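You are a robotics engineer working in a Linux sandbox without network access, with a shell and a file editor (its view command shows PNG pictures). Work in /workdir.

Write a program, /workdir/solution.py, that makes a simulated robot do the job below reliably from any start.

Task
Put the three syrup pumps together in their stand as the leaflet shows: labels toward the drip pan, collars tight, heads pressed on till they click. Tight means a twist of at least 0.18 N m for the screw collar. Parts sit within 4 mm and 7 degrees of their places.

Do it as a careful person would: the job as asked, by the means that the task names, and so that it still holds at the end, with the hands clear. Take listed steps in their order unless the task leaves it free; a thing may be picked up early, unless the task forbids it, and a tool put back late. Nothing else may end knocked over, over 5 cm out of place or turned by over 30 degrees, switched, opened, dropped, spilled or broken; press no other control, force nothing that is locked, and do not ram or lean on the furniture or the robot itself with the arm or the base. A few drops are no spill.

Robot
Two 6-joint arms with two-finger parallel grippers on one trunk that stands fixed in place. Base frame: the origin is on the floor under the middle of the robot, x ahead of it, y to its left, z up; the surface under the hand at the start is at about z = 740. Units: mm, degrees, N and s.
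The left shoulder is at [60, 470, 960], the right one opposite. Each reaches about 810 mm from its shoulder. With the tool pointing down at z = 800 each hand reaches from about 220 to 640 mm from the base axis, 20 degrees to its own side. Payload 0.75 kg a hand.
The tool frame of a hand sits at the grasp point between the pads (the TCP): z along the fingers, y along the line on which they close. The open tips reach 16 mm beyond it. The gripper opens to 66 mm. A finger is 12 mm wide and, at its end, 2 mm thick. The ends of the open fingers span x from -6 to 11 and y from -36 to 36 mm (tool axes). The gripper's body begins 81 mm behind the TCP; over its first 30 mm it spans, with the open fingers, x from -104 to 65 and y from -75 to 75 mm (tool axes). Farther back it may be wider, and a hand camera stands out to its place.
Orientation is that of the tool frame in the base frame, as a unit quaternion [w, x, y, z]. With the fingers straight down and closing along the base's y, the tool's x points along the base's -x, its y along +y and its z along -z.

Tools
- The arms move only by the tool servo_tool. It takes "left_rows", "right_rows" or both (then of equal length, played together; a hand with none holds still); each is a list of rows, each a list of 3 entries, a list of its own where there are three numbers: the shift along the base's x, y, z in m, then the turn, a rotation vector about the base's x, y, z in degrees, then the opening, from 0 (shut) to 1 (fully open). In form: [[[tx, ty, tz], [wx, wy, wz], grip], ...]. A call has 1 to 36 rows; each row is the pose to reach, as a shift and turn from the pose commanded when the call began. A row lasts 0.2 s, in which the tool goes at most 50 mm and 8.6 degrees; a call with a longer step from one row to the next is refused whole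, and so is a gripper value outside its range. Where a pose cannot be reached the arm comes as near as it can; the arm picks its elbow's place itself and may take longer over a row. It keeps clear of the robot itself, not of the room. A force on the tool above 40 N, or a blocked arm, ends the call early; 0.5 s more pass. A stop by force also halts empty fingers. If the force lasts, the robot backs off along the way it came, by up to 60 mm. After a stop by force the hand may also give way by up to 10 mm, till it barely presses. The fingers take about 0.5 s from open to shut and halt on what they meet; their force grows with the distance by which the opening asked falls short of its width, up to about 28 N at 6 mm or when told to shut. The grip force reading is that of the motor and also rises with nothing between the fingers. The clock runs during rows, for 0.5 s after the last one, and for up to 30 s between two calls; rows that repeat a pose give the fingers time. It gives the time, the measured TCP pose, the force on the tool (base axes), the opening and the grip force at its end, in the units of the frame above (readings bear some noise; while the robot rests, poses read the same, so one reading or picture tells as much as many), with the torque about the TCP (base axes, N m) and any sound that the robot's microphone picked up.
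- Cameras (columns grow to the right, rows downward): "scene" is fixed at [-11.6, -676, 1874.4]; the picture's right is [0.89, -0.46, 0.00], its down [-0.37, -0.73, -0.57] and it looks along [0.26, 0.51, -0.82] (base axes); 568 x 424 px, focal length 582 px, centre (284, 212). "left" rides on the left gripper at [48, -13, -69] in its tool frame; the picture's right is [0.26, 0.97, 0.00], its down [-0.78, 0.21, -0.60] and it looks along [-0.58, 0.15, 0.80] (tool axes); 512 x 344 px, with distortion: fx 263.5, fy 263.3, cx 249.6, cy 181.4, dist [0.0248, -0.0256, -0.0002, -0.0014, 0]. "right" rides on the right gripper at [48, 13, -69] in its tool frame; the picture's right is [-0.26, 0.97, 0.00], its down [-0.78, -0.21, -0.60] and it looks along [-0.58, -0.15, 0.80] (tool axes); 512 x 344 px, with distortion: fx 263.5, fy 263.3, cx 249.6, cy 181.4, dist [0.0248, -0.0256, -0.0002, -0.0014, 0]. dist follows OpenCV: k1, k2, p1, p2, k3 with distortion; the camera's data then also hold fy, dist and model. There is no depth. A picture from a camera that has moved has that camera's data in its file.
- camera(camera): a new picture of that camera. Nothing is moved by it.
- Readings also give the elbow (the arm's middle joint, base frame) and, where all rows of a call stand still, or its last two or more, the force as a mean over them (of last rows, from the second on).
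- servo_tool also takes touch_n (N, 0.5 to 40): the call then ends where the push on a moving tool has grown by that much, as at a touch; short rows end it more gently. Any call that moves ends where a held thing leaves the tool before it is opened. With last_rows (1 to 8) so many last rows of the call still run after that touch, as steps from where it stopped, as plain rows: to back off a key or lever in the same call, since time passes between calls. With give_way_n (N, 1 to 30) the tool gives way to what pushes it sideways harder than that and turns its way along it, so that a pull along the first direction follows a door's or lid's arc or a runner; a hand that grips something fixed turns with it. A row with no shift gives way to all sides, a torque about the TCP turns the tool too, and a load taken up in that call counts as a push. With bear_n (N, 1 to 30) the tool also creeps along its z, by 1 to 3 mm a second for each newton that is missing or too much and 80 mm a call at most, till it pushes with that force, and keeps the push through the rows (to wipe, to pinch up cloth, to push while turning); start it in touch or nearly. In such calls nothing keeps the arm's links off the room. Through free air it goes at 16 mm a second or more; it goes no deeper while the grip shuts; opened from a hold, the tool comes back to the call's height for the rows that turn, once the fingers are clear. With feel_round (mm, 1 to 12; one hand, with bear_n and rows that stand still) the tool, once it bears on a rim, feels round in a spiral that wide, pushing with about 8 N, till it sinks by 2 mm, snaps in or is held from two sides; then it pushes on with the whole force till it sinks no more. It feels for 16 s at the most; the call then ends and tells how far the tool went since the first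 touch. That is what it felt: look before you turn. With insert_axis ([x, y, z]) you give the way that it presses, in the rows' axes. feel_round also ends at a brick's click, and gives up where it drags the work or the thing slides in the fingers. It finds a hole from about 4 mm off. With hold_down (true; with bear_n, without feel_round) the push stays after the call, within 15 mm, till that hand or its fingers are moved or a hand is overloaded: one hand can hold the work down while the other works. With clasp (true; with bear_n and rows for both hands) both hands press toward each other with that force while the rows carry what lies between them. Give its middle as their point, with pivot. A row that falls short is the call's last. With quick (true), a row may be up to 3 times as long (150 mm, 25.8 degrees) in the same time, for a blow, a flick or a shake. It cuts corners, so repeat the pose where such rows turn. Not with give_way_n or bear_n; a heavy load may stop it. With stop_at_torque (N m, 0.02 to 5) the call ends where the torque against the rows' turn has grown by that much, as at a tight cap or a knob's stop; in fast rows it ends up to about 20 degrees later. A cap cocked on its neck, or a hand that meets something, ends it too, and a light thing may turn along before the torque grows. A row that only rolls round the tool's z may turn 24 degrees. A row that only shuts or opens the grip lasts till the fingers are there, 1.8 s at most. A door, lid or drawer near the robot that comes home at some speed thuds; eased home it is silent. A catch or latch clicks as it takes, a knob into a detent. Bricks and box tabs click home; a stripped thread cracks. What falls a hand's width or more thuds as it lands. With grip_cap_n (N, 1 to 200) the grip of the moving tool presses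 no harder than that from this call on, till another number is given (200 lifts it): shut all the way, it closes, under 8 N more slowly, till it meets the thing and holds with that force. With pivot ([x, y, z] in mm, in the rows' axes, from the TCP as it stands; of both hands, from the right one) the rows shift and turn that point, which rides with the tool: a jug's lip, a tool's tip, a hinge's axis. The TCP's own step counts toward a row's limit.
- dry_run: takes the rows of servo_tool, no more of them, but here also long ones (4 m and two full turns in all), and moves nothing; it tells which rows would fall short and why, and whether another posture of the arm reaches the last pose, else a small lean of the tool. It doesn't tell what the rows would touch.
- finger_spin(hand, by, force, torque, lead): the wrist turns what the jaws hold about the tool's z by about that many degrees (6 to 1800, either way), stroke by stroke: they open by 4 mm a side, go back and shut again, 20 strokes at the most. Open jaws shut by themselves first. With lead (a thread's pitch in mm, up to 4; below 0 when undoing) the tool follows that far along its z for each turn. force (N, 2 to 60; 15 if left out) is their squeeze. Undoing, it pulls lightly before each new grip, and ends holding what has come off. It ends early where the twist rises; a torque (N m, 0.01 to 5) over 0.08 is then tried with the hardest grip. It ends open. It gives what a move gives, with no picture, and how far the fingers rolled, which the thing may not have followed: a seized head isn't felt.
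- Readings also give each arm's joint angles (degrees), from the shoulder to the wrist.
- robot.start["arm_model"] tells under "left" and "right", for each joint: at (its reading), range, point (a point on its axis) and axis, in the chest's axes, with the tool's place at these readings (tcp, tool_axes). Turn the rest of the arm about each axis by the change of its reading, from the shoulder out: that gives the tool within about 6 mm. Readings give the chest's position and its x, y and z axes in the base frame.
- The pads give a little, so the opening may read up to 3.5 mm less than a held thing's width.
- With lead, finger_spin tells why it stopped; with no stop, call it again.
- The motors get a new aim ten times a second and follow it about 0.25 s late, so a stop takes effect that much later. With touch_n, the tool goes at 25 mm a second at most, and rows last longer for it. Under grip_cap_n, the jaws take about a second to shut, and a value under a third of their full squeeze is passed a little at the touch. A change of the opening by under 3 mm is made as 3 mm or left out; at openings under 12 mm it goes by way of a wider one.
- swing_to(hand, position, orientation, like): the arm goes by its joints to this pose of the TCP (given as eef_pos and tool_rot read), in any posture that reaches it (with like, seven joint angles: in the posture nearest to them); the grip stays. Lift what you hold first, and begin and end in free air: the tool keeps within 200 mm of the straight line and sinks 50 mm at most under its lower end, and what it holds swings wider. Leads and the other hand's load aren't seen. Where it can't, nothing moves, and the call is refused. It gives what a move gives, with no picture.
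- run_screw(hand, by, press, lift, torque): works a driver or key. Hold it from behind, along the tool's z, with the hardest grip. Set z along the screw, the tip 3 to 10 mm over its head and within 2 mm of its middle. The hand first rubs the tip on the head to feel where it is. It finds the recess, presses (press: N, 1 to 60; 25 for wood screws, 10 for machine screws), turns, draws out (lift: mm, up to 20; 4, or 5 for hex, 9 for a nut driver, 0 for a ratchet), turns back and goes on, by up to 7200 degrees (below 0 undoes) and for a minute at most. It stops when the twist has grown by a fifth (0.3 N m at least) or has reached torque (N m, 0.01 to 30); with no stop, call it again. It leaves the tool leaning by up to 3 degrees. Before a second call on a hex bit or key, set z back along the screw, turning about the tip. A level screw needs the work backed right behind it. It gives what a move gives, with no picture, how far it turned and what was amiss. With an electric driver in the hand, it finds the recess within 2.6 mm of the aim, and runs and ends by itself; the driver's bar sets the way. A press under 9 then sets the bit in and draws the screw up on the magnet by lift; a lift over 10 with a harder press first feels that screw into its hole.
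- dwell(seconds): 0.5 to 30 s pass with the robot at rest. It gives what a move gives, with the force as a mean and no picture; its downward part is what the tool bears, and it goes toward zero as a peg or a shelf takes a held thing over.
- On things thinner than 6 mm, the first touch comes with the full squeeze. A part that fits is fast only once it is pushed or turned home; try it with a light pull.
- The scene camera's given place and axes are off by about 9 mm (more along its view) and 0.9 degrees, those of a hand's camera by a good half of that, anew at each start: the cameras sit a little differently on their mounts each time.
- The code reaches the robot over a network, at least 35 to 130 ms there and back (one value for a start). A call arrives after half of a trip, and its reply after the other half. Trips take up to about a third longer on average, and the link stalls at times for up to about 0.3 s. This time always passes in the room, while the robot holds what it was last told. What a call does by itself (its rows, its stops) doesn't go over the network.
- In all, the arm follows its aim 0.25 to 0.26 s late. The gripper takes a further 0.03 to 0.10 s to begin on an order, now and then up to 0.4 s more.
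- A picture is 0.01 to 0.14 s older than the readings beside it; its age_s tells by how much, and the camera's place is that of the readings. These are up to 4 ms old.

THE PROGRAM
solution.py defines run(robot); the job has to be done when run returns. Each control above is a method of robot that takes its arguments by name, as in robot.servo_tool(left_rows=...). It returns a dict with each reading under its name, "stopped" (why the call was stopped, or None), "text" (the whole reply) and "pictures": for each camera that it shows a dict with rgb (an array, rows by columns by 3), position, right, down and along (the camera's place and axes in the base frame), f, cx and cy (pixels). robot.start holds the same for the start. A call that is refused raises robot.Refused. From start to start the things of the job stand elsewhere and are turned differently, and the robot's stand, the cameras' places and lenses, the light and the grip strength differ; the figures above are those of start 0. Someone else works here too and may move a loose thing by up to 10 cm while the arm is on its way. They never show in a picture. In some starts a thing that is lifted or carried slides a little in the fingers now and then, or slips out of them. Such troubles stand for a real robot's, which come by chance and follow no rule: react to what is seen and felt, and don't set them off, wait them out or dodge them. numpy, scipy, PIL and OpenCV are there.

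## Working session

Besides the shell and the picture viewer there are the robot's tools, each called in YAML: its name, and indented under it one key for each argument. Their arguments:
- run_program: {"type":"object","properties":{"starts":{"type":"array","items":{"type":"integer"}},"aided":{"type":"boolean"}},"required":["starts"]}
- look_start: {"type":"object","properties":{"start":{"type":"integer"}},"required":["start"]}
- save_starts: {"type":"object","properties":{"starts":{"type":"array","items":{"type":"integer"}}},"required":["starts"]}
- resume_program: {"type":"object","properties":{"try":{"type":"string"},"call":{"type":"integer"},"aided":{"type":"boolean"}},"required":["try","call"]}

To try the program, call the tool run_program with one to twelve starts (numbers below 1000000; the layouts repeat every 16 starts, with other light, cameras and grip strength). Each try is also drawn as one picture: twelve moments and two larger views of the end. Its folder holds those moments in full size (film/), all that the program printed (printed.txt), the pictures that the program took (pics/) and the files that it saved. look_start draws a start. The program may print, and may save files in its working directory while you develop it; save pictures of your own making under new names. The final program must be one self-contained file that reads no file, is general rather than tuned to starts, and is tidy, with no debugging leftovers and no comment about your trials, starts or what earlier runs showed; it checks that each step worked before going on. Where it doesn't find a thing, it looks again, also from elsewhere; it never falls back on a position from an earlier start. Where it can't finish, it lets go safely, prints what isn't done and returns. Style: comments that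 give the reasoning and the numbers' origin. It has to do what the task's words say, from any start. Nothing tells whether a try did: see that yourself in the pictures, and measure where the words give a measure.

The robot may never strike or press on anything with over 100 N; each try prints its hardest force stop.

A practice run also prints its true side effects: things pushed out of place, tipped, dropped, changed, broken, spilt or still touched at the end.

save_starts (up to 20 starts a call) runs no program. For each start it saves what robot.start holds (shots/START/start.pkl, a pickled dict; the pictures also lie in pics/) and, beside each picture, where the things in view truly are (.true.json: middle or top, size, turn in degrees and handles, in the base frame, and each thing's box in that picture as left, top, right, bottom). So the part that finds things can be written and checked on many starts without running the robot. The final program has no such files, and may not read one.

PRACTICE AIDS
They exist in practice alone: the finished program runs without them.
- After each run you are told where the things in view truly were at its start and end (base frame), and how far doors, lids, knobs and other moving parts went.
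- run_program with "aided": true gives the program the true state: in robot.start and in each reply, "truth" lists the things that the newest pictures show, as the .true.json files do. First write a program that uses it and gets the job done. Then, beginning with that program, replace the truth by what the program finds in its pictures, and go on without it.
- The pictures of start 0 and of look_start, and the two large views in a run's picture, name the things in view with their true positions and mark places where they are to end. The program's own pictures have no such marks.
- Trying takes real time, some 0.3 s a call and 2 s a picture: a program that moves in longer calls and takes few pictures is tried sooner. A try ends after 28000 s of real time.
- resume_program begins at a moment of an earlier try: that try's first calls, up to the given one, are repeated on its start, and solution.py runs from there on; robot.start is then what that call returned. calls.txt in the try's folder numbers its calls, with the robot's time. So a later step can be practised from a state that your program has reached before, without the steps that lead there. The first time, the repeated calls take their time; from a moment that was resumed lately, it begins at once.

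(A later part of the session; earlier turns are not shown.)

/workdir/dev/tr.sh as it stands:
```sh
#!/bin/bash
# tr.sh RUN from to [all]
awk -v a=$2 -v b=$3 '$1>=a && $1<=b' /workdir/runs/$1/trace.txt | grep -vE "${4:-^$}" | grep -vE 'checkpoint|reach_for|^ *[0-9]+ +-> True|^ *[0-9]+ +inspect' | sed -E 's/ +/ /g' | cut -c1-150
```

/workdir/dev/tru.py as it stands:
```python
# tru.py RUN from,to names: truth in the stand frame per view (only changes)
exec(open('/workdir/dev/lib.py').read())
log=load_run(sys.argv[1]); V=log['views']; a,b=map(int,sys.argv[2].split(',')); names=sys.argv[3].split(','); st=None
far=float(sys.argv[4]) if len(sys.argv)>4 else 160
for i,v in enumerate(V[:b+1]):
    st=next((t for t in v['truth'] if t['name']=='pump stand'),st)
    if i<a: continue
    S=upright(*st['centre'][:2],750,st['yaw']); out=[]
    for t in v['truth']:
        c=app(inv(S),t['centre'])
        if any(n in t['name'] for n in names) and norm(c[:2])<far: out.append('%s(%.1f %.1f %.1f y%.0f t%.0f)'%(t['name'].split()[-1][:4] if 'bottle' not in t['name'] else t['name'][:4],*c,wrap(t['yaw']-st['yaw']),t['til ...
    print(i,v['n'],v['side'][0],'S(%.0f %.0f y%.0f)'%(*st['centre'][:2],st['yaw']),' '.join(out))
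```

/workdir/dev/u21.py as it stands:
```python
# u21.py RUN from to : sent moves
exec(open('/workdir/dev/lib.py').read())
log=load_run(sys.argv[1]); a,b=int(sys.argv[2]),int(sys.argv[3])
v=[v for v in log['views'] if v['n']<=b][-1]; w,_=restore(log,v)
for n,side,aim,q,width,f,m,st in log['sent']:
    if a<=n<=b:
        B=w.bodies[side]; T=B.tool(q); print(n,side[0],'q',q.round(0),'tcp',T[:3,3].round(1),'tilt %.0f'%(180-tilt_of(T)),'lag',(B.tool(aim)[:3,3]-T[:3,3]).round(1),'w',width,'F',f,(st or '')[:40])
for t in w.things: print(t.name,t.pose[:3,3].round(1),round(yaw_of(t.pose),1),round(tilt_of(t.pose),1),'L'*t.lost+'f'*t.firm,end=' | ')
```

```bash
cd /workdir/dev; ./tr.sh 030_start22 687 812 | grep -n see | cut -c1-170 | head -40; python tru.py 030_start22 125,175 head 500 | cut -c1-200; python u21.py 030_start22 689 802 | cut -c1-150
```

```text
1: 687 see 133 r stan0:1.03 pump8:1.34 pump11:1.13 must6:0.98 mola7:0.63? coll15:1.10
8: 690 see 134 l stan0:1.01 rack2:1.11 head13:0.97 head16:0.98
9: 692 see 135 l stan0:1.01 rack2:0.97 head13:0.97 head16:1.00
10: 700 see 136 l stan0:1.00 rack2:1.01 head13*:0.82 head16:0.88
12: 704 see 137 l hone5:0.72 must6:0.55? head13*:0.54? coll12:1.01
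13: 706 see 138 l head13*:0.79 coll12:0.77
14: 709 see 139 l hone5:0.39? must6:0.70 head13*:0.63? coll12:1.02
17: 715 see 140 r 
18: 719 see 141 r 
22: 723 see 142 l head13*:0.86
24: 731 see 143 l 
25: 733 see 144 l 
29: 736 see 145 l stan0:0.93 mola7:1.10 head10:1.03 head16:0.98
30: 738 see 146 l stan0:0.86 head16:1.02
34: 748 see 147 l 
35: 751 see 148 l 
37: 754 see 149 r 
38: 756 see 150 r 
40: 759 see 151 l 
41: 761 see 152 l 
45: 764 see 153 r head10:1.03
46: 766 see 154 r head10:0.95
47: 773 see 155 r head10*:0.88
49: 776 see 156 r hone5:0.88 head10*:0.89 coll12:1.04
50: 778 see 157 r pump11:0.92 pump14:1.13 must6:1.04 mola7:0.91 head10*:0.92 coll12:1.15 coll15:0.91
51: 781 see 158 r hone5:1.17 head10*:1.01 coll12:0.91
57: 801 see 159 r mola7:0.99 coll9:1.06 coll15:1.16
58: 803 see 160 r hone5:1.04 coll12:1.07
60: 806 see 161 l coll12:0.99
63: 808 see 162 l 
64: 810 see 163 l 
66: 812 see 164 l 
69: 812 seek head10
125 591 r S(337 44 y-89) head(93.8 162.4 11.0 y-127 t0) head(154.2 9.3 11.0 y-172 t0) head(323.3 -42.6 11.0 y-160 t0)
126 593 r S(337 44 y-89) head(93.8 162.4 11.0 y-127 t0) head(154.2 9.3 11.0 y-172 t0) head(323.3 -42.6 11.0 y-160 t0)
127 595 r S(337 44 y-89) head(93.8 162.4 11.0 y-127 t0) head(154.2 9.3 11.0 y-172 t0) head(323.3 -42.6 11.0 y-160 t0)
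128 608 r S(337 44 y-89) head(93.8 162.4 11.0 y-127 t0) head(154.2 9.3 11.0 y-172 t0) head(323.3 -42.6 11.0 y-160 t0)
129 612 l S(337 44 y-89) head(93.8 162.4 11.0 y-127 t0) head(154.2 9.3 11.0 y-172 t0) head(323.3 -42.6 11.0 y-160 t0)
130 616 r S(337 44 y-89) head(93.8 162.4 11.0 y-127 t0) head(154.2 9.3 11.0 y-172 t0) head(323.3 -42.6 11.0 y-160 t0)
131 618 r S(337 44 y-89) head(93.8 162.4 11.0 y-127 t0) head(154.2 9.3 11.0 y-172 t0) head(323.3 -42.6 11.0 y-160 t0)
132 685 r S(337 44 y-89) head(93.8 162.4 11.0 y-127 t0) head(154.2 9.3 11.0 y-172 t0) head(323.3 -42.6 11.0 y-160 t0)
133 687 r S(337 44 y-89) head(93.8 162.4 11.0 y-127 t0) head(154.2 9.3 11.0 y-172 t0) head(323.3 -42.6 11.0 y-160 t0)
134 690 l S(337 44 y-89) head(93.8 162.4 11.0 y-127 t0) head(154.2 9.3 11.0 y-172 t0) head(323.3 -42.6 11.0 y-160 t0)
135 692 l S(337 44 y-89) head(93.8 162.4 11.0 y-127 t0) head(154.2 9.3 11.0 y-172 t0) head(323.3 -42.6 11.0 y-160 t0)
136 700 l S(337 44 y-89) head(92.8 158.4 40.0 y-113 t1) head(154.2 9.3 11.0 y-172 t0) head(323.3 -42.6 11.0 y-160 t0)
137 704 l S(337 44 y-89) head(-75.8 10.3 157.0 y14 t2) head(154.2 9.3 11.0 y-172 t0) head(323.3 -42.6 11.0 y-160 t0)
138 706 l S(337 44 y-89) head(-56.3 -16.0 172.0 y14 t1) head(154.2 9.3 11.0 y-172 t0) head(323.3 -42.6 11.0 y-160 t0)
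139 709 l S(337 44 y-89) head(-75.8 11.3 149.0 y14 t1) head(154.2 9.3 11.0 y-172 t0) head(323.3 -42.6 11.0 y-160 t0)
140 715 r S(337 44 y-89) head(-415.8 16.3 279.0 y162 t45) head(154.2 9.3 11.0 y-172 t0) head(323.3 -42.6 11.0 y-160 t0)
141 719 r S(337 44 y-89) head(-416.8 15.3 278.0 y162 t45) head(154.2 9.3 11.0 y-172 t0) head(323.3 -42.6 11.0 y-160 t0)
142 723 l S(337 44 y-89) head(-387.8 12.8 34.0 y162 t1) head(154.2 9.3 11.0 y-172 t0) head(323.3 -42.6 11.0 y-160 t0)
143 731 l S(337 44 y-89) head(-390.9 10.8 11.0 y163 t0) head(154.2 9.3 11.0 y-172 t0) head(323.3 -42.6 11.0 y-160 t0)
144 733 l S(337 44 y-89) head(-390.9 10.8 11.0 y163 t0) head(154.2 9.3 11.0 y-172 t0) head(323.3 -42.6 11.0 y-160 t0)
145 736 l S(337 44 y-89) head(-390.9 10.8 11.0 y163 t0) head(154.2 9.3 11.0 y-172 t0) head(323.3 -42.6 11.0 y-160 t0)
146 738 l S(337 44 y-89) head(-390.9 10.8 11.0 y163 t0) head(154.2 9.3 11.0 y-172 t0) head(323.3 -42.6 11.0 y-160 t0)
147 748 l S(337 44 y-89) head(-390.9 10.8 11.0 y163 t0) head(154.2 9.3 11.0 y-172 t0) head(323.3 -42.6 11.0 y-160 t0)
148 751 l S(337 44 y-89) head(-390.9 10.8 11.0 y163 t0) head(154.2 9.3 11.0 y-172 t0) head(323.3 -42.6 11.0 y-160 t0)
149 754 r S(337 44 y-89) head(-390.9 10.8 11.0 y163 t0) head(154.2 9.3 11.0 y-172 t0) head(323.3 -42.6 11.0 y-160 t0)
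150 756 r S(337 44 y-89) head(-390.9 10.8 11.0 y163 t0) head(154.2 9.3 11.0 y-172 t0) head(323.3 -42.6 11.0 y-160 t0)
151 759 l S(337 44 y-89) head(-390.9 10.8 11.0 y163 t0) head(154.2 9.3 11.0 y-172 t0) head(323.3 -42.6 11.0 y-160 t0)
152 761 l S(337 44 y-89) head(-390.9 10.8 11.0 y163 t0) head(154.2 9.3 11.0 y-172 t0) head(323.3 -42.6 11.0 y-160 t0)
153 764 r S(337 44 y-89) head(-390.9 10.8 11.0 y163 t0) head(154.2 9.3 11.0 y-172 t0) head(323.3 -42.6 11.0 y-160 t0)
154 766 r S(337 44 y-89) head(-390.9 10.8 11.0 y163 t0) head(154.2 9.3 11.0 y-172 t0) head(323.3 -42.6 11.0 y-160 t0)
155 773 r S(337 44 y-89) head(-390.9 10.8 11.0 y163 t0) head(154.2 9.3 11.0 y-172 t0) head(319.3 -43.6 41.0 y-147 t2)
156 776 r S(337 44 y-89) head(-390.9 10.8 11.0 y163 t0) head(154.2 9.3 11.0 y-172 t0) head(-68.8 10.2 165.0 y15 t5)
157 778 r S(337 44 y-89) head(-390.9 10.8 11.0 y163 t0) head(154.2 9.3 11.0 y-172 t0) head(-49.3 -16.1 183.0 y16 t6)
158 781 r S(337 44 y-89) head(-390.9 10.8 11.0 y163 t0) head(154.2 9.3 11.0 y-172 t0) head(-70.8 12.2 158.0 y17 t6)
159 801 r S(337 44 y-89) head(-390.9 10.8 11.0 y163 t0) head(154.2 9.3 11.0 y-172 t0) head(-66.8 12.2 125.0 y30 t40)
160 803 r S(337 44 y-89) head(-390.9 10.8 11.0 y163 t0) head(154.2 9.3 11.0 y-172 t0) head(-66.8 12.2 125.0 y30 t40)
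161 806 l S(337 44 y-89) head(-390.9 10.8 11.0 y163 t0) head(154.2 9.3 11.0 y-172 t0) head(-66.8 12.2 125.0 y30 t40)
162 808 l S(337 44 y-89) head(-390.9 10.8 11.0 y163 t0) head(154.2 9.3 11.0 y-172 t0) head(-66.8 12.2 125.0 y30 t40)
163 810 l S(337 44 y-89) head(-390.9 10.8 11.0 y163 t0) head(154.2 9.3 11.0 y-172 t0) head(-66.8 12.2 125.0 y30 t40)
164 812 l S(337 44 y-89) head(-390.9 10.8 11.0 y163 t0) head(154.2 9.3 11.0 y-172 t0) head(-66.8 12.2 125.0 y30 t40)
165 814 l S(337 44 y-89) head(-390.9 10.8 11.0 y163 t0) head(154.2 9.3 11.0 y-172 t0) head(-66.8 12.2 125.0 y30 t40)
166 817 l S(337 44 y-89) head(-390.9 10.8 11.0 y163 t0) head(154.2 9.3 11.0 y-172 t0) head(-66.8 12.2 125.0 y30 t40)
167 819 l S(337 44 y-89) head(-390.9 10.8 11.0 y163 t0) head(154.2 9.3 11.0 y-172 t0) head(-66.8 12.2 125.0 y30 t40)
168 821 l S(337 44 y-89) head(-390.9 10.8 11.0 y163 t0) head(154.2 9.3 11.0 y-172 t0) head(-66.8 12.2 125.0 y30 t40)
169 823 l S(337 44 y-89) head(-390.9 10.8 11.0 y163 t0) head(154.2 9.3 11.0 y-172 t0) head(-66.8 12.2 125.0 y30 t40)
170 826 l S(337 44 y-89) head(-390.9 10.8 11.0 y163 t0) head(154.2 9.3 11.0 y-172 t0) head(-66.8 12.2 125.0 y30 t40)
171 828 l S(337 44 y-89) head(-390.9 10.8 11.0 y163 t0) head(154.2 9.3 11.0 y-172 t0) head(-66.8 12.2 125.0 y30 t40)
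172 830 l S(337 44 y-89) head(-390.9 10.8 11.0 y163 t0) head(154.2 9.3 11.0 y-172 t0) head(-66.8 12.2 125.0 y30 t40)
173 832 l S(337 44 y-89) head(-390.9 10.8 11.0 y163 t0) head(154.2 9.3 11.0 y-172 t0) head(-66.8 12.2 125.0 y30 t40)
174 834 l S(337 44 y-89) head(-390.9 10.8 11.0 y163 t0) head(154.2 9.3 11.0 y-172 t0) head(-66.8 12.2 125.0 y30 t40)
175 837 l S(337 44 y-89) head(-390.9 10.8 11.0 y163 t0) head(154.2 9.3 11.0 y-172 t0) head(-66.8 12.2 125.0 y30 t40)
689 l q [ -42.   60.   51.  -47.   45. -104.] tcp [488.7 -50.4 813.4] tilt 46 lag [ 2.2 -5.  17. ] w 66.1 F [-8.5, 8.2, 2.8] 
691 l q [ -42.   63.   50.  -50.   43. -101.] tcp [488.5 -49.7 787.5] tilt 46 lag [ 6.1 -1.3 16.9] w 39.9 F [-8.8, 6.0, 4.1] 
693 l q [ -42.   65.   49.  -51.   42. -100.] tcp [492.1 -51.7 776.8] tilt 47 lag [ 5.3 -0.7 15.5] w 39.9 F [-7.2, 5.8, 2.9] 
694 l q [-42.  65.  50. -52.  42. -98.] tcp [490.6 -50.  769. ] tilt 47 lag [ 0.7 -3.9 13.2] w 39.9 F [-2.1, 1.1, 3.3] 
695 l q [-42.  65.  50. -51.  42. -99.] tcp [488.9 -47.8 764. ] tilt 46 lag [ 2.  -5.5 16.7] w 39.9 F [-5.2, 5.1, 2.2] 
696 l q [-42.  65.  50. -51.  42. -99.] tcp [490.  -48.5 765.7] tilt 46 lag [ 1.4 -5.6 16.4] w 39.9 F [-7.5, 8.0, 3.2] 
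697 l q [ -42.   65.   49.  -51.   42. -100.] tcp [490.4 -49.  766.9] tilt 46 lag [ 3.9 -3.9 22.7] w 39.9 F [-3.8, 3.8, 2.2] 
698 l q [ -42.   65.   49.  -51.   42. -100.] tcp [490.4 -48.9 767. ] tilt 46 lag [ 3.9 -4.  22.6] w 23.6 F [-4.2, 3.5, 0.1] 
699 l q [ -42.   62.   51.  -49.   44. -102.] tcp [489.9 -48.6 795.9] tilt 46 lag [ 4.4 -4.5 32.7] w 23.6 F [8.6, -8.8, -4.3] 
701 l q [-54.  40.  57.  -0.  74. -34.] tcp [399.1  17.1 920.5] tilt 9 lag [-2.9 -0.7 25. ] w 23.6 F [6.4, -10.4, 0.1] 
702 l q [-66.  28.  77.  37.  85.  56.] tcp [359.4 111.  957.8] tilt 38 lag [-2.3 -0.6 19.1] w 23.6 F [2.2, -5.9, -0.6] 
703 l q [-68.  31.  85.  43.  81.  64.] tcp [355.5 121.2 912.6] tilt 44 lag [-1.4 -1.   7.4] w 23.6 F [0.8, 0.2, 1.9] 
705 l q [-72.  32.  81.  43.  86.  62.] tcp [329.5 101.3 927.8] tilt 45 lag [-1.8 -3.5 11.3] w 23.2 F [-1.2, 3.8, 0.8] 
707 l q [-68.  31.  85.  45.  80.  62.] tcp [357.8 121.1 914.4] tilt 45 lag [ 1.5 -0.3 20. ] w 23.2 F [2.3, -5.8, -1.4] 
708 l q [-68.  32.  86.  45.  80.  61.] tcp [355.9 121.6 905.1] tilt 46 lag [-0.1 -2.5  7.7] w 23.2 F [-0.1, 0.1, -0.1] 
710 l q [-68.  28.  82.  44.  85.  66.] tcp [354.8 121.1 949.8] tilt 46 lag [ 0.2 -2.7 21.4] w 23.6 F [0.0, -1.2, -3.1] 
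711 r q [  1. -16. 113.  -2.  85.   3.] tcp [ 329.6 -469.  1028.1] tilt 0 lag [ 0.3 -0.7  1.5] w 65.7 F [1.1, -0.3, 0.7] 
712 l q [-14.  -8. 107.   9.  83.  13.] tcp [ 362.   431.3 1017.6] tilt 9 lag [-1.6  1.6  9. ] w 23.6 F [5.8, -2.0, 0.7] 
713 l q [ -1. -16. 113.   1.  82.   1.] tcp [ 331.1  470.4 1027.8] tilt 0 lag [-1.7  0.9  7.6] w 23.2 F [5.0, -0.5, 1.4] 
714 r q [57. 37. 64. 11. 67. 86.] tcp [337.3  28.1 916. ] tilt 18 lag [-0.1  4.6  8.6] w 65.7 F [-5.1, -8.6, -1.9] 
716 r q [ 59.  42.  54.   2.  73. -26.] tcp [352.   35.7 915.1] tilt 13 lag [-1.   4.4  8.9] w 65.7 F [-5.3, -8.3, -0.1] 
717 r q [  61.   49.   41.   -7.   81. -140.] tcp [367.7  42.1 918.6] tilt 11 lag [-2.2  3.6  8.8] w 65.7 F [-3.9, -5.9, -0.4] 
718 r q [  61.   49.   41.   -8.   82. -147.] tcp [367.8  42.3 918.9] tilt 11 lag [-1.5  3.7  8.9] w 65.7 F [-5.7, -10.4, -1.9] 
720 r q [ 28.  13.  79.  -4.  84. -65.] tcp [ 456.8 -275.4 1030.4] tilt 6 lag [-4.  -4.8  9.3] w 65.7 F [7.6, 5.0, 1.7] 
721 r q [  1. -17. 114.  -2.  83.   2.] tcp [ 331.  -468.9 1025.8] tilt 1 lag [-1.6 -1.9  1. ] w 65.7 F [3.9, -0.5, 1.6] 
722 l q [ -3.  37. 105.  -5.  82.  -4.] tcp [330.  442.1 789.6] tilt 46 lag [ 2.9 -0.1  6.5] w 23.2 F [-4.6, 0.2, 1.9] 
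724 l q [ -2.  39. 105.  -5.  79.  -4.] tcp [329.3 443.5 769.9] tilt 45 lag [-0.1  2.   5.5] w 23.2 F [2.2, -0.6, 0.3] 
725 l q [ -2.  40. 105.  -5.  79.  -4.] tcp [328.6 443.8 766.7] tilt 45 lag [0.6 1.9 0.8] w 23.2 F [-0.1, 1.3, 11.1] 
726 l q [ -2.  40. 105.  -5.  79.  -4.] tcp [328.5 444.  766.9] tilt 45 lag [3.6 0.8 8.3] w 23.2 F [-0.6, -0.7, 1.8] 
727 l q [ -2.  40. 105.  -5.  79.  -4.] tcp [328.6 444.4 766.9] tilt 45 lag [3.5 0.4 8.3] w 37.2 F [0.6, -0.3, -0.2] 
728 l q [ -2.  39. 102.  -5.  83.  -4.] tcp [342.1 447.4 782.5] tilt 45 lag [ 7.1  1.1 11.4] w 37.2 F [-2.0, 0.2, -3.4] 
729 l q [ -2.  32. 103.  -4.  88.  -5.] tcp [341.2 448.4 827.2] tilt 45 lag [ 3.   1.  11.8] w 37.2 F [3.2, 0.5, -3.5] 
730 l q [ -7.   4. 128.  -1.  59.  -4.] tcp [319.8 438.3 857.3] tilt 12 lag [ 1.4 -0.4  6.6] w 66.1 F [6.2, -0.6, -1.8] 
732 l q [ 13.   9. 127. -17.  60. 102.] tcp [326.4 481.9 846.2] tilt 22 lag [2.2 2.1 5.2] w 66.1 F [-0.4, -0.8, 0.5] 
734 l q [-60.  42.  55.  16.  69. 126.] tcp [401.7 -13.1 921.9] tilt 20 lag [ 5.8 -0.6 16.2] w 39.9 F [-4.7, 8.9, -1.3] 
735 l q [-72.  55.  52.  25.  54. 125.] tcp [ 326.2 -107.1  820.4] tilt 28 lag [-1.5 -3.  11.7] w 39.9 F [-0.1, -0.5, 2.3] 
737 l q [-72.  57.  54.  25.  50. 124.] tcp [ 323.6 -107.2  791.4] tilt 28 lag [-0.6 -2.5 11.9] w 39.9 F [1.2, -1.5, 1.7] 
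739 l q [-72.  58.  54.  25.  49. 123.] tcp [ 324.  -106.2  783.9] tilt 28 lag [ 4.5 -0.5  2.6] w 39.9 F [1.2, -1.9, 2.0] 
740 l q [-72.  58.  54.  25.  49. 123.] tcp [ 324.1 -106.2  783.6] tilt 28 lag [ 1.1 -4.8 -8.3] w 39.9 F [1.2, -0.9, 1.3] 
741 l q [-72.  58.  54.  26.  49. 123.] tcp [ 326.9 -106.5  782.6] tilt 28 lag [-0.  -6.4 -5.2] w 39.9 F [-0.3, 2.1, 2.2] 
742 l q [-72.  58.  53.  26.  50. 123.] tcp [ 325.6 -107.1  783.7] tilt 28 lag [ 0.8 -6.2 -6. ] w 39.9 F [-2.0, 6.4, 1.9] 
743 l q [-72.  57.  54.  25.  51. 124.] tcp [ 323.9 -104.1  787.6] tilt 27 lag [ 4.3 -7.4  9.8] w 39.9 F [2.6, -11.8, -3.1] 
744 l q [-72.  57.  54.  25.  51. 124.] tcp [ 323.6 -103.7  787.7] tilt 27 lag [ 4.6 -7.9  9.8] w 54.0 F [3.7, -12.2, -3.7] 
745 l q [-72.  53.  51.  23.  58. 128.] tcp [ 322.9 -102.2  843.3] tilt 26 lag [ 3.8 -7.2 13.2] w 54.0 F [0.9, -3.2, -2.3] 
746 r q [  1. -17. 115.  -2.  83.   2.] tcp [ 329.  -469.9 1025.3] tilt 1 lag [ 0.3 -0.8  1.5] w 65.7 F [1.7, -0.1, 0.0] 
747 l q [-52.  42.  52.   1.  86. 144.] tcp [396.1  49.1 926. ] tilt 1 lag [ 1.1 -0.2 -9.5] w 66.1 F [-3.0, 3.6, 0.3] 
749 l q [-57.  31.  70.   0.  77.  22.] tcp [341.3  54.3 926.6] tilt 1 lag [-0.2 -3.2  1.5] w 66.1 F [5.5, -8.0, 0.0] 
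750 l q [-59.  27.  77.   1.  73. -27.] tcp [317.6  60.6 923.8] tilt 1 lag [ 1.1 -3.6 -1. ] w 66.1 F [4.8, -8.1, -0.4] 
752 l q [ -0. -15. 111.   0.  83.   1.] tcp [ 335.4  470.1 1032.9] tilt 0 lag [ -0.4   0.7 -11.5] w 66.1 F [3.4, -0.8, 1.2] 
753 r q [ 41.  -0. 134.  -2.  48.  -2.] tcp [ 269.4 -294.4  852.5] tilt 0 lag [-1.1  1.3 -1.1] w 65.7 F [1.9, -0.8, 1.9] 
755 r q [ 43.  15. 114.  -4.  67.  90.] tcp [ 293.3 -259.8  851.7] tilt 15 lag [1.5 4.8 0.8] w 65.7 F [-3.5, -3.9, 0.0] 
757 r q [  1. -17. 113.  -2.  85.   2.] tcp [ 331.5 -466.7 1031.8] tilt 1 lag [-1.  -2.1  0.5] w 65.7 F [5.9, 1.1, 2.2] 
758 l q [ -6.   2. 130.  -1.  59.  -4.] tcp [310.7 440.1 861.4] tilt 12 lag [  1.6  -1.5 -16.4] w 66.1 F [1.1, 0.1, 2.2] 
760 l q [ 14.   8. 127. -16.  61. 101.] tcp [321.7 485.2 847.5] tilt 22 lag [  5.6   0.9 -15.1] w 66.1 F [-2.9, -0.9, 1.2] 
762 l q [ -1. -15. 111.   0.  82.   2.] tcp [ 340.5  468.  1029.4] tilt 1 lag [ 3.2 -1.5 -8.5] w 66.1 F [-0.5, 0.0, -2.3] 
763 r q [ 46.  36.  99. -11.  91.  -7.] tcp [ 289.5 -279.7  813.9] tilt 45 lag [ 1.5  4.  -0.6] w 65.7 F [-4.4, -5.3, 1.7] 
765 r q [ 46.  40.  98. -11.  88.  -6.] tcp [ 289.2 -277.7  789.4] tilt 46 lag [ 2.2  4.1 -1.3] w 39.9 F [-3.6, -3.1, 1.9] 
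767 r q [ 46.  43.  97. -11.  87.  -6.] tcp [ 289.2 -276.7  772.2] tilt 46 lag [ 1.9  3.4 -0.4] w 39.9 F [-3.9, -3.9, 2.8] 
768 r q [ 47.  43.  97. -11.  86.  -6.] tcp [ 288.  -276.1  766.2] tilt 46 lag [ 4.5  0.7 -0. ] w 39.9 F [-3.5, -2.8, 2.6] 
769 r q [ 46.  43.  97. -11.  86.  -6.] tcp [ 288.3 -277.4  767. ] tilt 46 lag [ 4.6  1.5 -0.4] w 39.9 F [-4.2, -2.5, 2.7] 
770 r q [ 46.  43.  97. -11.  86.  -6.] tcp [ 288.4 -277.3  767. ] tilt 46 lag [3.4 2.7 2.8] w 39.9 F [-0.7, 0.6, -0.3] 
771 r q [ 46.  43.  97. -11.  86.  -6.] tcp [ 288.7 -277.5  767.3] tilt 46 lag [3.  2.9 2.5] w 23.6 F [2.0, 2.3, 1.0] 
772 r q [ 47.  39.  98. -11.  89.  -6.] tcp [ 289.9 -275.8  796.9] tilt 46 lag [2.  0.8 6.6] w 23.6 F [5.0, 5.6, -4.2] 
774 r q [  62.   34.   66.  -19.   69. -103.] tcp [375.8  -8.7 936.1] tilt 20 lag [0.6 7.6 8. ] w 23.6 F [-4.9, -8.9, -0.7] 
775 r q [  68.   42.   62.  -26.   41. -137.] tcp [358.2 115.9 920.7] tilt 41 lag [-2.4  2.5  5.4] w 23.6 F [1.7, 3.2, 1.6] 
777 r q [  69.   35.   71.  -26.   40. -136.] tcp [331.9  95.9 938.5] tilt 40 lag [-2.3  2.1 20.8] w 23.6 F [4.4, 9.6, -0.4] 
779 r q [  67.   43.   59.  -22.   44. -140.] tcp [358.9 116.3 922.1] tilt 39 lag [ 3.8  2.3 11.4] w 23.6 F [-4.5, -9.9, -0.4] 
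780 r q [  67.   44.   60.  -23.   42. -140.] tcp [359.6 119.2 912.8] tilt 40 lag [ 2.8 -0.8  7. ] w 23.6 F [1.0, 2.9, 2.5] 
782 r q [  68.   47.   52.  -22.   52. -145.] tcp [359.6 118.7 910.3] tilt 35 lag [ 3.6 -0.4  6.5] w 23.6 F [-1.4, -3.0, 1.3] 
783 r q [  68.   47.   52.  -22.   51. -144.] tcp [359.8 119.3 908.4] tilt 35 lag [ 2.9 -1.6  6.5] w 23.6 F [0.4, 0.3, 2.2] 
784 r q [  68.   47.   53.  -22.   51. -144.] tcp [358.1 116.4 904.8] tilt 35 lag [4.1 0.3 9.5] w 23.6 F [-2.1, -5.6, 0.0] 
785 r q [  68.   47.   52.  -22.   52. -145.] tcp [359.8 118.1 913.7] tilt 35 lag [3.5 0.1 4.9] w 23.6 F [-0.5, -0.9, 1.4] 
786 r q [  68.   47.   52.  -22.   51. -145.] tcp [358.1 119.3 907.4] tilt 35 lag [ 4.6 -1.1  7.9] w 23.6 F [-1.6, -4.6, 1.2] 
787 r q [  68.   47.   53.  -22.   51. -144.] tcp [358.7 118.  908.5] tilt 35 lag [ 4.5 -0.5  7.5] w 23.6 F [2.0, 3.0, 2.2] 
788 r q [  68.   48.   53.  -23.   50. -144.] tcp [360.3 119.2 900. ] tilt 36 lag [ 3.2 -1.1  5.2] w 23.6 F [-0.7, 2.2, 1.9] 
789 r q [  68.   48.   54.  -23.   49. -143.] tcp [360.6 119.7 899. ] tilt 36 lag [  1.1  -6.1 -14.6] w 23.6 F [0.1, 2.3, 12.2] 
790 r q [  68.   48.   53.  -23.   49. -143.] tcp [360.5 119.2 899.1] tilt 36 lag [ -0.8  -8.6 -24.3] w 23.6 F [-1.2, -6.2, 15.0] 
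791 r q [  68.   48.   53.  -23.   49. -143.] tcp [360.7 119.2 899.1] tilt 36 lag [ -2.7 -11.8 -33.7] w 23.6 F [-2.2, -4.2, 16.6] 
792 r q [  68.   48.   53.  -23.   49. -143.] tcp [360.9 119.  898.9] tilt 36 lag [ -4.  -15.1 -42.6] w 23.6 F [0.7, 4.0, 21.0] 
793 r q [  68.   47.   54.  -23.   49. -143.] tcp [359.3 117.8 897. ] tilt 35 lag [ -4.1 -17.4 -49.9] w 23.6 F [1.6, 6.0, 26.3] 
794 r q [  68.   48.   54.  -23.   50. -143.] tcp [358.6 116.9 895.8] tilt 35 lag [ -4.2 -18.  -54.5] w 23.6 F [-2.5, -3.2, 27.1] 
795 r q [  68.   49.   54.  -22.   50. -143.] tcp [355.  114.4 880.4] tilt 33 lag [ -2.5 -19.1 -48.2] w 22.0 F [0.3, 5.4, 23.3] 
796 r q [  68.   49.   54.  -22.   50. -144.] tcp [354.9 115.7 880.1] tilt 33 lag [ 2.7  1.8 19.2] w 22.0 F [3.0, 7.6, -0.4] 
797 r q [  68.   49.   54.  -22.   50. -144.] tcp [354.8 115.  880.1] tilt 33 lag [ 2.7  2.4 19.1] w 36.1 F [-2.3, -6.7, -0.6] 
798 r q [  68.   45.   57.  -22.   50. -143.] tcp [348.5 107.2 897.7] tilt 33 lag [-1.9  3.8 24.2] w 36.1 F [3.4, 10.6, -2.4] 
799 r q [  68.   44.   51.  -20.   58. -146.] tcp [348.2 108.4 942.4] tilt 33 lag [-0.7  2.5 28.3] w 36.1 F [-0.5, -1.6, -3.9] 
800 r q [  66.   42.   49.  -13.   63. -129.] tcp [352.1  94.  968.5] tilt 29 lag [ 3.5 -0.9 27.1] w 66.1 F [-1.3, -1.9, -4.1] 
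802 r q [ 64.  31.  72.  -4.  44. -20.] tcp [339.6  72.4 951.5] tilt 34 lag [ 1.9 -1.7 20.3] w 66.1 F [5.0, 11.4, 0.1] 
stand [336.5  46.  750.1] -88.6 0.0 f | board [429.4  73.6 749.5] 0.6 0.0  | rack [ 522.  -191.6  750.6] 90.5 0.3 f | pan [300.4  45.3 758.3] 91.6 0.1
```

```bash
cd /workdir/dev; ./tr.sh 030_start46 190 345 ' see ' | head -80; echo ......; ./tr.sh 030_start46 880 1035 ' see ' | head -80;  python tru.py 030_start46 40,226 pan,grate | awk '{k=$4 $5 $6 $7 $8 $9 $10 $11 $12 $13 $14 $15 $16 $17; if (k!=p) print; p=k}' | cut -c1-150
```

```text
 194 insert left stand0 <0 -36 8 y0 t0>
 196 corner left <431 54 758 y98 t0>
 203 let_go left stand0 <0 -36 8 y0 t0>
 210 measure pan3 [0.99] True [ 0.9 -3.8 2.1 -2.3 -0.6 -0.7] 
 210 misfit pan3 [3.84 2.13 2.37 0.66]
 210 plan pan3 -> [2.85 left 36 0]
 210 take left pan3 36
 221 insert left stand0 <0 -36 8 y0 t0>
 223 corner left <431 54 758 y98 t0>
 235 let_go left stand0 <0 -36 8 y0 t0>
 243 measure pan3 [0.99] True [-0. -0.8 0.2 -0.1 1.4 0.3] 
 243 tie pan3 [0.75 0.2 1.39 0.27] 
 243 STEP grate t=547
 243 fit grate pan3 [<0 0 4 y0 t0> <0 0 4 y180 t0>]
 243 plan grate4 -> [1.63 left 8 0]
 243 take left grate4 8
 259 insert left pan3 <0 0 4 y0 t0>
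 266 height grate4 -> 18.70
 275 height grate4 -> 17.52
 284 height grate4 -> 18.08
 290 height grate4 -> 11.39
 291 height grate4 -> 10.99
 297 height grate4 -> 13.43
 306 height grate4 -> 14.09
 315 height grate4 -> 8.67
 316 height grate4 -> 3.35
 316 let_go left pan3 <0 0 4 y0 t0>
 323 measure grate4 [0.94 0.99] True [ 1.2 0. -2.4 -0.7 -1.8 -0.5] 
 323 misfit grate4 [1.19 2.39 1.96 0.48]
 323 plan grate4 -> [1.71 left 8 0]
 323 take left grate4 8
 333 insert left pan3 <0 0 4 y0 t0>
 339 height grate4 -> 6.92
 340 height grate4 -> 0.43
 340 let_go left pan3 <0 0 4 y0 t0>
......
 888 height head10 -> 7.00
 888 press right pump8 <0 0 98 y1 t0>
 888 height head10 -> 7.00
 890 !! ['heard: snap'] None
 890 let_go right pump8 <0 0 98 y1 t0>
 897 measure head10 [0.9 0.89] True [-0.2 -0.2 0.7 1.4 -0.4 1.8] 
 897 tie head10 [0.27 0.7 1.43 1.78] 
 897 review
 907 STEP honey bottle t=1894
 907 fit honey stand0 [<-78 30 8 y0 t0>]
 907 STEP mustard bottle t=1894
 907 fit mustard stand0 [<0 30 8 y0 t0>]
 907 STEP molasses bottle t=1894
 907 fit molasses stand0 [<78 30 8 y0 t0>]
 907 STEP pan t=1894
 907 fit pan stand0 [<0 -36 8 y0 t0> <0 -36 8 y180 t0>]
 907 tie pan3 [0.33 0.04 0.2 0.16] 
 907 STEP grate t=1894
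 907 fit grate pan3 [<0 0 4 y0 t0> <0 0 4 y180 t0>]
 907 adjust grate4 pan3 <0 0 4 y0 t0>
 907 take left grate4 15
 918 let_go left pan3
 925 measure grate4 [0.9 0.83] True [-0.8 4.1 3.2 1.6 4.1 -1.5] 
 925 -> False
 925 misfit grate4 [4.57 4.34 4.11 1.52]
 925 plan grate4 -> [8.70 left 15 0]
 925 take left grate4 15
 935 insert left pan3 <0 0 4 y0 t0>
 946 height grate4 -> 15.63
 954 height grate4 -> 5.95
 955 height grate4 -> 3.16
 955 let_go left pan3 <0 0 4 y0 t0>
 962 measure grate4 [0.91 0.86] True [ 1.2 -2. -0. 0.4 -0.2 0.1] 
 962 adjust grate4 pan3 <0 0 4 y0 t0>
 962 take left grate4 15
 974 let_go left pan3
 981 measure grate4 [0.8 0.85] True [ 0.6 4.3 4.6 -2.3 6.7 0.2] 
 981 -> False
 981 misfit grate4 [3.47 6.06 5.56 0.28]
 981 plan grate4 -> [8.71 left 15 0]
 981 take left grate4 15
 995 insert left pan3 <0 0 4 y0 t0>
1006 height grate4 -> 11.81
1007 height grate4 -> 4.79
1016 height grate4 -> 8.72
1017 height grate4 -> 2.87
1017 let_go left pan3 <0 0 4 y0 t0>
1024 measure grate4 [0.99] True [-10.8 -3.3 4.3 -0.9 11.3 0.1] 
1024 misfit grate4 [11.34 4.26 11.36 0.1 ]
1024 plan grate4 -> [inf left 0 0]
1024 >> trying again: the grate seems out of reach
1024 withdraw
1032 measure stand0 [0.85 0.85] True [ 0.3 0.4 -0.2 0. -0. 0.1] firm
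1032 misfit grate4 [11.36 4.24 11.36 0.1 ]
1032 plan grate4 -> [inf left 0 0]
1032 unblock grate4 [<431 54 761 y97 t0> <431 54 761 y-82 t0>] 36
1032 >> trying again: the grate is out of reach
1032 withdraw
40 133 l S(393 48 y98) 
56 196 l S(393 48 y98) pan(1.9 -36.6 45.0 y-180 t0)
57 208 l S(393 48 y98) pan(-3.0 -35.9 21.0 y-180 t2)
61 221 l S(394 48 y98) pan(-3.2 -36.9 66.0 y179 t2)
62 223 l S(394 48 y98) pan(1.1 -35.5 44.0 y-179 t2)
63 240 l S(394 48 y98) pan(-0.9 -35.2 18.0 y-180 t0)
68 261 l S(394 48 y98) pan(-0.9 -35.2 18.0 y-180 t0) grat(-2.6 -33.0 55.0 y-180 t1)
69 263 l S(394 48 y98) pan(-0.9 -35.2 18.0 y-180 t0) grat(-2.2 -37.1 45.0 y-180 t3)
70 268 l S(394 48 y98) pan(-0.9 -35.2 18.0 y-180 t0) grat(-1.0 -36.2 44.0 y-180 t2)
71 277 l S(394 48 y98) pan(-1.0 -36.2 18.0 y-180 t0) grat(-1.9 -35.1 45.0 y-180 t3)
72 286 l S(394 48 y98) pan(-0.1 -36.3 18.0 y-180 t0) grat(-3.2 -36.9 47.0 y-180 t3)
73 293 l S(394 48 y98) pan(-1.0 -36.2 18.0 y-180 t0) grat(-3.9 -34.8 48.0 y179 t5)
74 299 l S(394 48 y98) pan(-0.9 -35.2 18.0 y-180 t0) grat(-5.0 -35.6 43.0 y179 t5)
75 308 l S(394 48 y98) pan(-0.9 -35.2 18.0 y-180 t0) grat(-1.2 -37.2 46.0 y178 t4)
76 321 l S(394 48 y98) pan(0.1 -35.4 18.0 y-180 t0) grat(0.1 -35.4 26.0 y179 t0)
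80 333 l S(394 48 y98) pan(0.1 -35.4 18.0 y-180 t0) grat(2.1 -35.6 70.0 y179 t1)
81 335 l S(394 48 y98) pan(0.1 -35.4 18.0 y-180 t0) grat(-0.9 -35.2 61.0 y-180 t1)
82 337 l S(394 48 y98) pan(0.1 -35.4 18.0 y-180 t0) grat(-3.0 -35.9 51.0 y-180 t1)
83 345 l S(394 48 y98) pan(0.1 -35.4 18.0 y-180 t0) grat(-2.0 -36.1 26.0 y-180 t0)
115 555 l S(393 48 y98) pan(-0.1 -36.3 18.0 y-180 t0) grat(-1.2 -37.2 26.0 y-180 t0)
126 645 l S(394 48 y98) pan(0.1 -35.4 18.0 y-180 t0) grat(-1.0 -36.2 26.0 y-180 t0)
147 766 r S(393 48 y98) pan(-0.1 -36.3 18.0 y-180 t0) grat(-1.2 -37.2 26.0 y-180 t0)
155 799 r S(394 48 y98) pan(0.1 -35.4 18.0 y-180 t0) grat(-1.0 -36.2 26.0 y-180 t0)
182 895 r S(394 48 y98) pan(1.1 -35.5 18.0 y-180 t0) grat(-1.0 -36.2 26.0 y-180 t0)
189 923 l S(394 48 y98) pan(1.1 -35.5 18.0 y-180 t0) grat(1.2 -34.5 26.0 y-180 t0)
193 935 l S(394 48 y98) pan(1.1 -35.5 18.0 y-180 t0) grat(2.2 -34.6 73.0 y-180 t0)
194 937 l S(394 48 y98) pan(1.1 -35.5 18.0 y-180 t0) grat(-0.8 -34.2 59.0 y-180 t2)
195 939 l S(394 48 y98) pan(1.1 -35.5 18.0 y-180 t0) grat(3.6 -31.8 43.0 y-180 t1)
196 948 l S(394 48 y98) pan(1.1 -35.5 18.0 y-180 t0) grat(1.8 -30.5 45.0 y179 t8)
197 960 l S(394 48 y98) pan(0.1 -35.4 18.0 y-180 t0) grat(-2.0 -36.1 26.0 y-180 t0)
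201 979 l S(394 48 y98) pan(-0.9 -35.2 18.0 y-180 t0) grat(-1.9 -35.1 26.0 y-180 t0)
205 995 l S(394 48 y98) pan(-0.9 -35.2 18.0 y-180 t0) grat(-2.0 -36.1 83.0 y179 t1)
206 997 l S(394 48 y98) pan(-0.9 -35.2 18.0 y-180 t0) grat(-0.6 -33.2 55.0 y-177 t7)
207 999 l S(394 48 y98) pan(-0.9 -35.2 18.0 y-180 t0) grat(-3.0 -35.9 53.0 y-176 t8)
208 1009 l S(394 48 y98) pan(-1.0 -36.2 18.0 y-180 t0) grat(-2.9 -34.9 57.0 y-178 t17)
209 1022 l S(394 48 y98) pan(-1.0 -36.2 18.0 y-180 t0) grat(-1.9 -28.0 30.0 y-180 t13)
```

```bash
cd /workdir/dev; ./tr.sh 030_start31 140 560 ' see ' | head -120; python tru.py 030_start31 30,110 molas | cut -c1-100
```

```text
 144 insert left stand0 <78 30 8 y0 t0>
 155 height molasses7 -> 23.88
 163 height molasses7 -> 23.68
 169 height molasses7 -> 20.92
 170 height molasses7 -> 20.37
 179 height molasses7 -> 23.03
 187 height molasses7 -> 22.80
 196 height molasses7 -> 22.81
 205 height molasses7 -> 20.71
 206 height molasses7 -> 19.94
 211 height molasses7 -> 21.99
 220 height molasses7 -> 22.08
 227 height molasses7 -> 22.16
 227 >> trying again: the molasses does not go in
 227 withdraw
 234 measure stand0 [0.95 0.94] True [ 0.2 -0.4 -0.2 0. -0.1 0. ] firm
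 234 insert left stand0 <78 30 8 y0 t0>
 246 height molasses7 -> 21.31
 251 height molasses7 -> 21.22
 258 height molasses7 -> 21.20
 262 height molasses7 -> 21.14
 267 height molasses7 -> 20.87
 268 height molasses7 -> 20.69
 275 height molasses7 -> 20.78
 276 height molasses7 -> 20.42
 284 height molasses7 -> 20.71
 285 height molasses7 -> 20.07
 287 >> trying again: the molasses has shifted in the fingers
 287 withdraw
 294 measure stand0 [0.94 0.94] True [ 0.3 0. -0.3 -0. 0. -0.2] firm
 294 put_aside left
 294 put_down left <327 439 749 y59 t0>
 300 let_go left
 307 measure molasses7 [0.7 0.97] True [-27.8 3.4 1.6 0.2 0.1 -0.6] firm
 307 find_label molasses7
 307 plan molasses7 -> [0.23 left 480 0]
 307 take left molasses7 480
 317 insert left stand0 <78 30 8 y0 t0>
 326 height molasses7 -> 23.98
 333 height molasses7 -> 23.66
 341 height molasses7 -> 26.75
 350 height molasses7 -> 24.09
 359 height molasses7 -> 23.53
 367 height molasses7 -> 23.16
 373 height molasses7 -> 22.80
 379 height molasses7 -> 22.70
 388 height molasses7 -> 22.54
 394 height molasses7 -> 22.76
 394 >> trying again: the molasses does not go in
 394 withdraw
 401 measure stand0 [0.95] True [-0.1 -0.2 -0.1 -0.1 -0.1 -0.1] firm
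 401 insert left stand0 <78 30 8 y0 t0>
 413 height molasses7 -> 23.09
 421 height molasses7 -> 22.98
 430 height molasses7 -> 23.43
 439 height molasses7 -> 24.01
 447 height molasses7 -> 23.70
 456 height molasses7 -> 24.66
 465 height molasses7 -> 23.26
 473 height molasses7 -> 23.59
 482 height molasses7 -> 23.26
 487 height molasses7 -> 23.93
 487 >> trying again: the molasses does not go in
 487 withdraw
 494 measure stand0 [0.97] True [-0.1 0.1 -0.1 -0.1 -0. -0.1] firm
 494 put_aside left
 494 put_down left <327 440 749 y59 t0>
 499 let_go left
 506 measure molasses7 [0.75 0.89] True [-22. -1.1 -3.5 0.1 -0.3 -0.4] firm
 506 find_label molasses7
 506 plan molasses7 -> [0.21 left 480 0]
 506 take left molasses7 480
 517 insert left stand0 <78 30 8 y0 t0>
 523 height molasses7 -> 19.62
 524 height molasses7 -> 11.64
 525 height molasses7 -> -0.32
 525 let_go left stand0 <78 30 8 y0 t0>
 532 measure molasses7 [0.95 0.98] True [ 0.1 0.2 -0.3 -0.2 0.4 2.6] 
 532 find_label molasses7
 532 tie molasses7 [0.21 0.26 0.42 2.57] [ 9.08 -2.35 -3.86 -4.97]
 532 STEP pan t=1064
 532 fit pan stand0 [<0 -36 8 y0 t0> <0 -36 8 y180 t0>]
 532 plan pan3 -> [3.34 left 29 0]
 532 take left pan3 29
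 543 insert left stand0 <0 -36 8 y0 t0>
 545 corner left <355 1 758 y6 t0>
 552 let_go left stand0 <0 -36 8 y0 t0>
 559 measure pan3 [1.04] True [ 0.3 -0.3 -1. 0.8 -0.8 0.1] 
 559 tie pan3 [0.45 0.99 1.18 0.1 ] 
 559 STEP grate t=1114
 559 fit grate pan3 [<0 0 4 y0 t0> <0 0 4 y180 t0>]
 559 plan grate4 -> [1.17 left 7 1]
 559 take left grate4 7
30 87 l S(350 36 y6) 
31 89 l S(350 36 y6) 
32 91 l S(350 36 y6) 
33 101 l S(350 36 y6) 
34 103 l S(350 36 y6) 
35 105 l S(350 36 y6) 
36 107 l S(350 36 y6) 
37 114 l S(350 36 y6) 
38 116 l S(350 36 y6) 
39 118 l S(350 36 y6) 
40 128 l S(350 36 y6) 
41 130 l S(350 36 y6) 
42 132 l S(350 36 y6) 
43 135 l S(350 36 y6) 
44 137 l S(350 36 y6) 
45 144 l S(350 36 y6) 
46 146 l S(350 36 y6) mola(76.0 34.2 97.0 y0 t3)
47 148 l S(350 36 y6) mola(77.0 34.1 86.0 y1 t4)
48 157 l S(350 36 y6) mola(75.0 34.3 83.0 y2 t5)
49 165 l S(350 36 y6) mola(73.1 35.6 87.0 y6 t6)
50 172 l S(350 36 y6) mola(73.4 38.5 92.0 y3 t8)
51 181 l S(350 36 y6) mola(73.3 37.5 91.0 y3 t8)
52 189 l S(350 36 y6) mola(72.3 37.6 93.0 y3 t7)
53 198 l S(350 36 y6) mola(71.5 39.7 94.0 y3 t8)
54 208 l S(350 36 y6) mola(71.4 38.7 91.0 y3 t9)
55 213 l S(350 36 y6) mola(69.6 39.9 91.0 y3 t10)
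56 222 l S(350 36 y6) mola(71.5 39.7 93.0 y1 t9)
57 232 r S(350 36 y6) 
58 234 r S(350 36 y6) 
59 237 l S(350 36 y6) mola(71.5 39.7 103.0 y0 t9)
60 239 l S(350 36 y6) mola(73.5 39.5 94.0 y0 t8)
61 248 l S(350 36 y6) mola(71.7 40.7 90.0 y0 t9)
62 253 l S(350 36 y6) mola(71.5 39.7 94.0 y0 t9)
63 260 l S(350 36 y6) mola(70.7 40.8 94.0 y0 t9)
64 264 l S(350 36 y6) mola(71.5 39.7 93.0 y0 t9)
65 270 l S(350 36 y6) mola(69.7 40.9 94.0 y0 t10)
66 278 l S(350 36 y6) mola(68.9 43.0 95.0 y-1 t11)
67 287 l S(350 36 y6) mola(68.8 42.0 97.0 y0 t15)
68 292 r S(350 36 y6) 
69 294 r S(350 36 y6) 
70 298 l S(350 36 y6) 
71 305 l S(350 36 y6) 
72 307 l S(350 36 y6) 
73 309 l S(350 36 y6) 
74 311 l S(350 36 y6) 
75 317 l S(350 36 y6) 
76 319 l S(350 36 y6) mola(77.0 34.1 102.0 y0 t3)
77 321 l S(350 36 y6) mola(77.7 31.1 89.0 y0 t3)
78 328 l S(350 36 y6) mola(75.8 32.3 90.0 y1 t4)
79 335 l S(350 36 y6) mola(75.0 34.3 88.0 y2 t5)
80 343 l S(350 36 y6) mola(72.9 33.6 85.0 y5 t11)
81 352 l S(350 36 y6) mola(72.1 35.7 93.0 y1 t15)
82 361 l S(350 36 y6) mola(71.0 34.8 88.0 y0 t15)
83 369 l S(350 36 y6) mola(72.1 35.7 93.0 y1 t15)
84 375 l S(350 36 y6) mola(74.0 34.5 89.0 y1 t15)
85 381 l S(350 36 y6) mola(74.0 34.5 90.0 y0 t15)
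86 390 l S(350 36 y6) mola(73.7 31.5 93.0 y0 t13)
87 399 r S(350 36 y6) 
88 401 r S(350 36 y6) 
89 404 l S(350 36 y6) mola(74.0 34.5 103.0 y0 t14)
90 406 l S(350 36 y6) mola(75.2 36.3 90.0 y0 t14)
91 415 l S(350 36 y6) mola(73.1 35.6 92.0 y0 t14)
92 423 l S(350 36 y6) mola(72.1 35.7 90.0 y0 t14)
93 432 l S(350 36 y6) mola(74.0 34.5 98.0 y0 t13)
94 441 l S(350 36 y6) mola(74.0 34.5 86.0 y0 t14)
95 449 l S(350 36 y6) mola(75.0 34.3 89.0 y0 t14)
96 458 l S(350 36 y6) mola(75.1 35.3 91.0 y0 t13)
97 467 l S(350 36 y6) mola(70.3 37.9 87.0 y1 t16)
98 475 l S(350 36 y6) mola(72.2 36.7 90.0 y1 t16)
99 484 l S(350 36 y6) mola(73.9 33.5 92.0 y0 t15)
100 492 r S(350 36 y6) 
101 494 r S(350 36 y6) 
102 497 l S(350 36 y6) 
103 504 l S(350 36 y6) 
104 506 l S(350 36 y6) 
105 508 l S(350 36 y6) 
106 510 l S(350 36 y6) 
107 517 l S(350 36 y6) 
108 519 l S(350 36 y6) mola(77.8 32.0 101.0 y0 t1)
109 521 l S(350 36 y6) mola(77.7 31.1 89.0 y1 t1)
110 530 l S(350 36 y6) mola(77.7 31.1 53.0 y2 t0)
```

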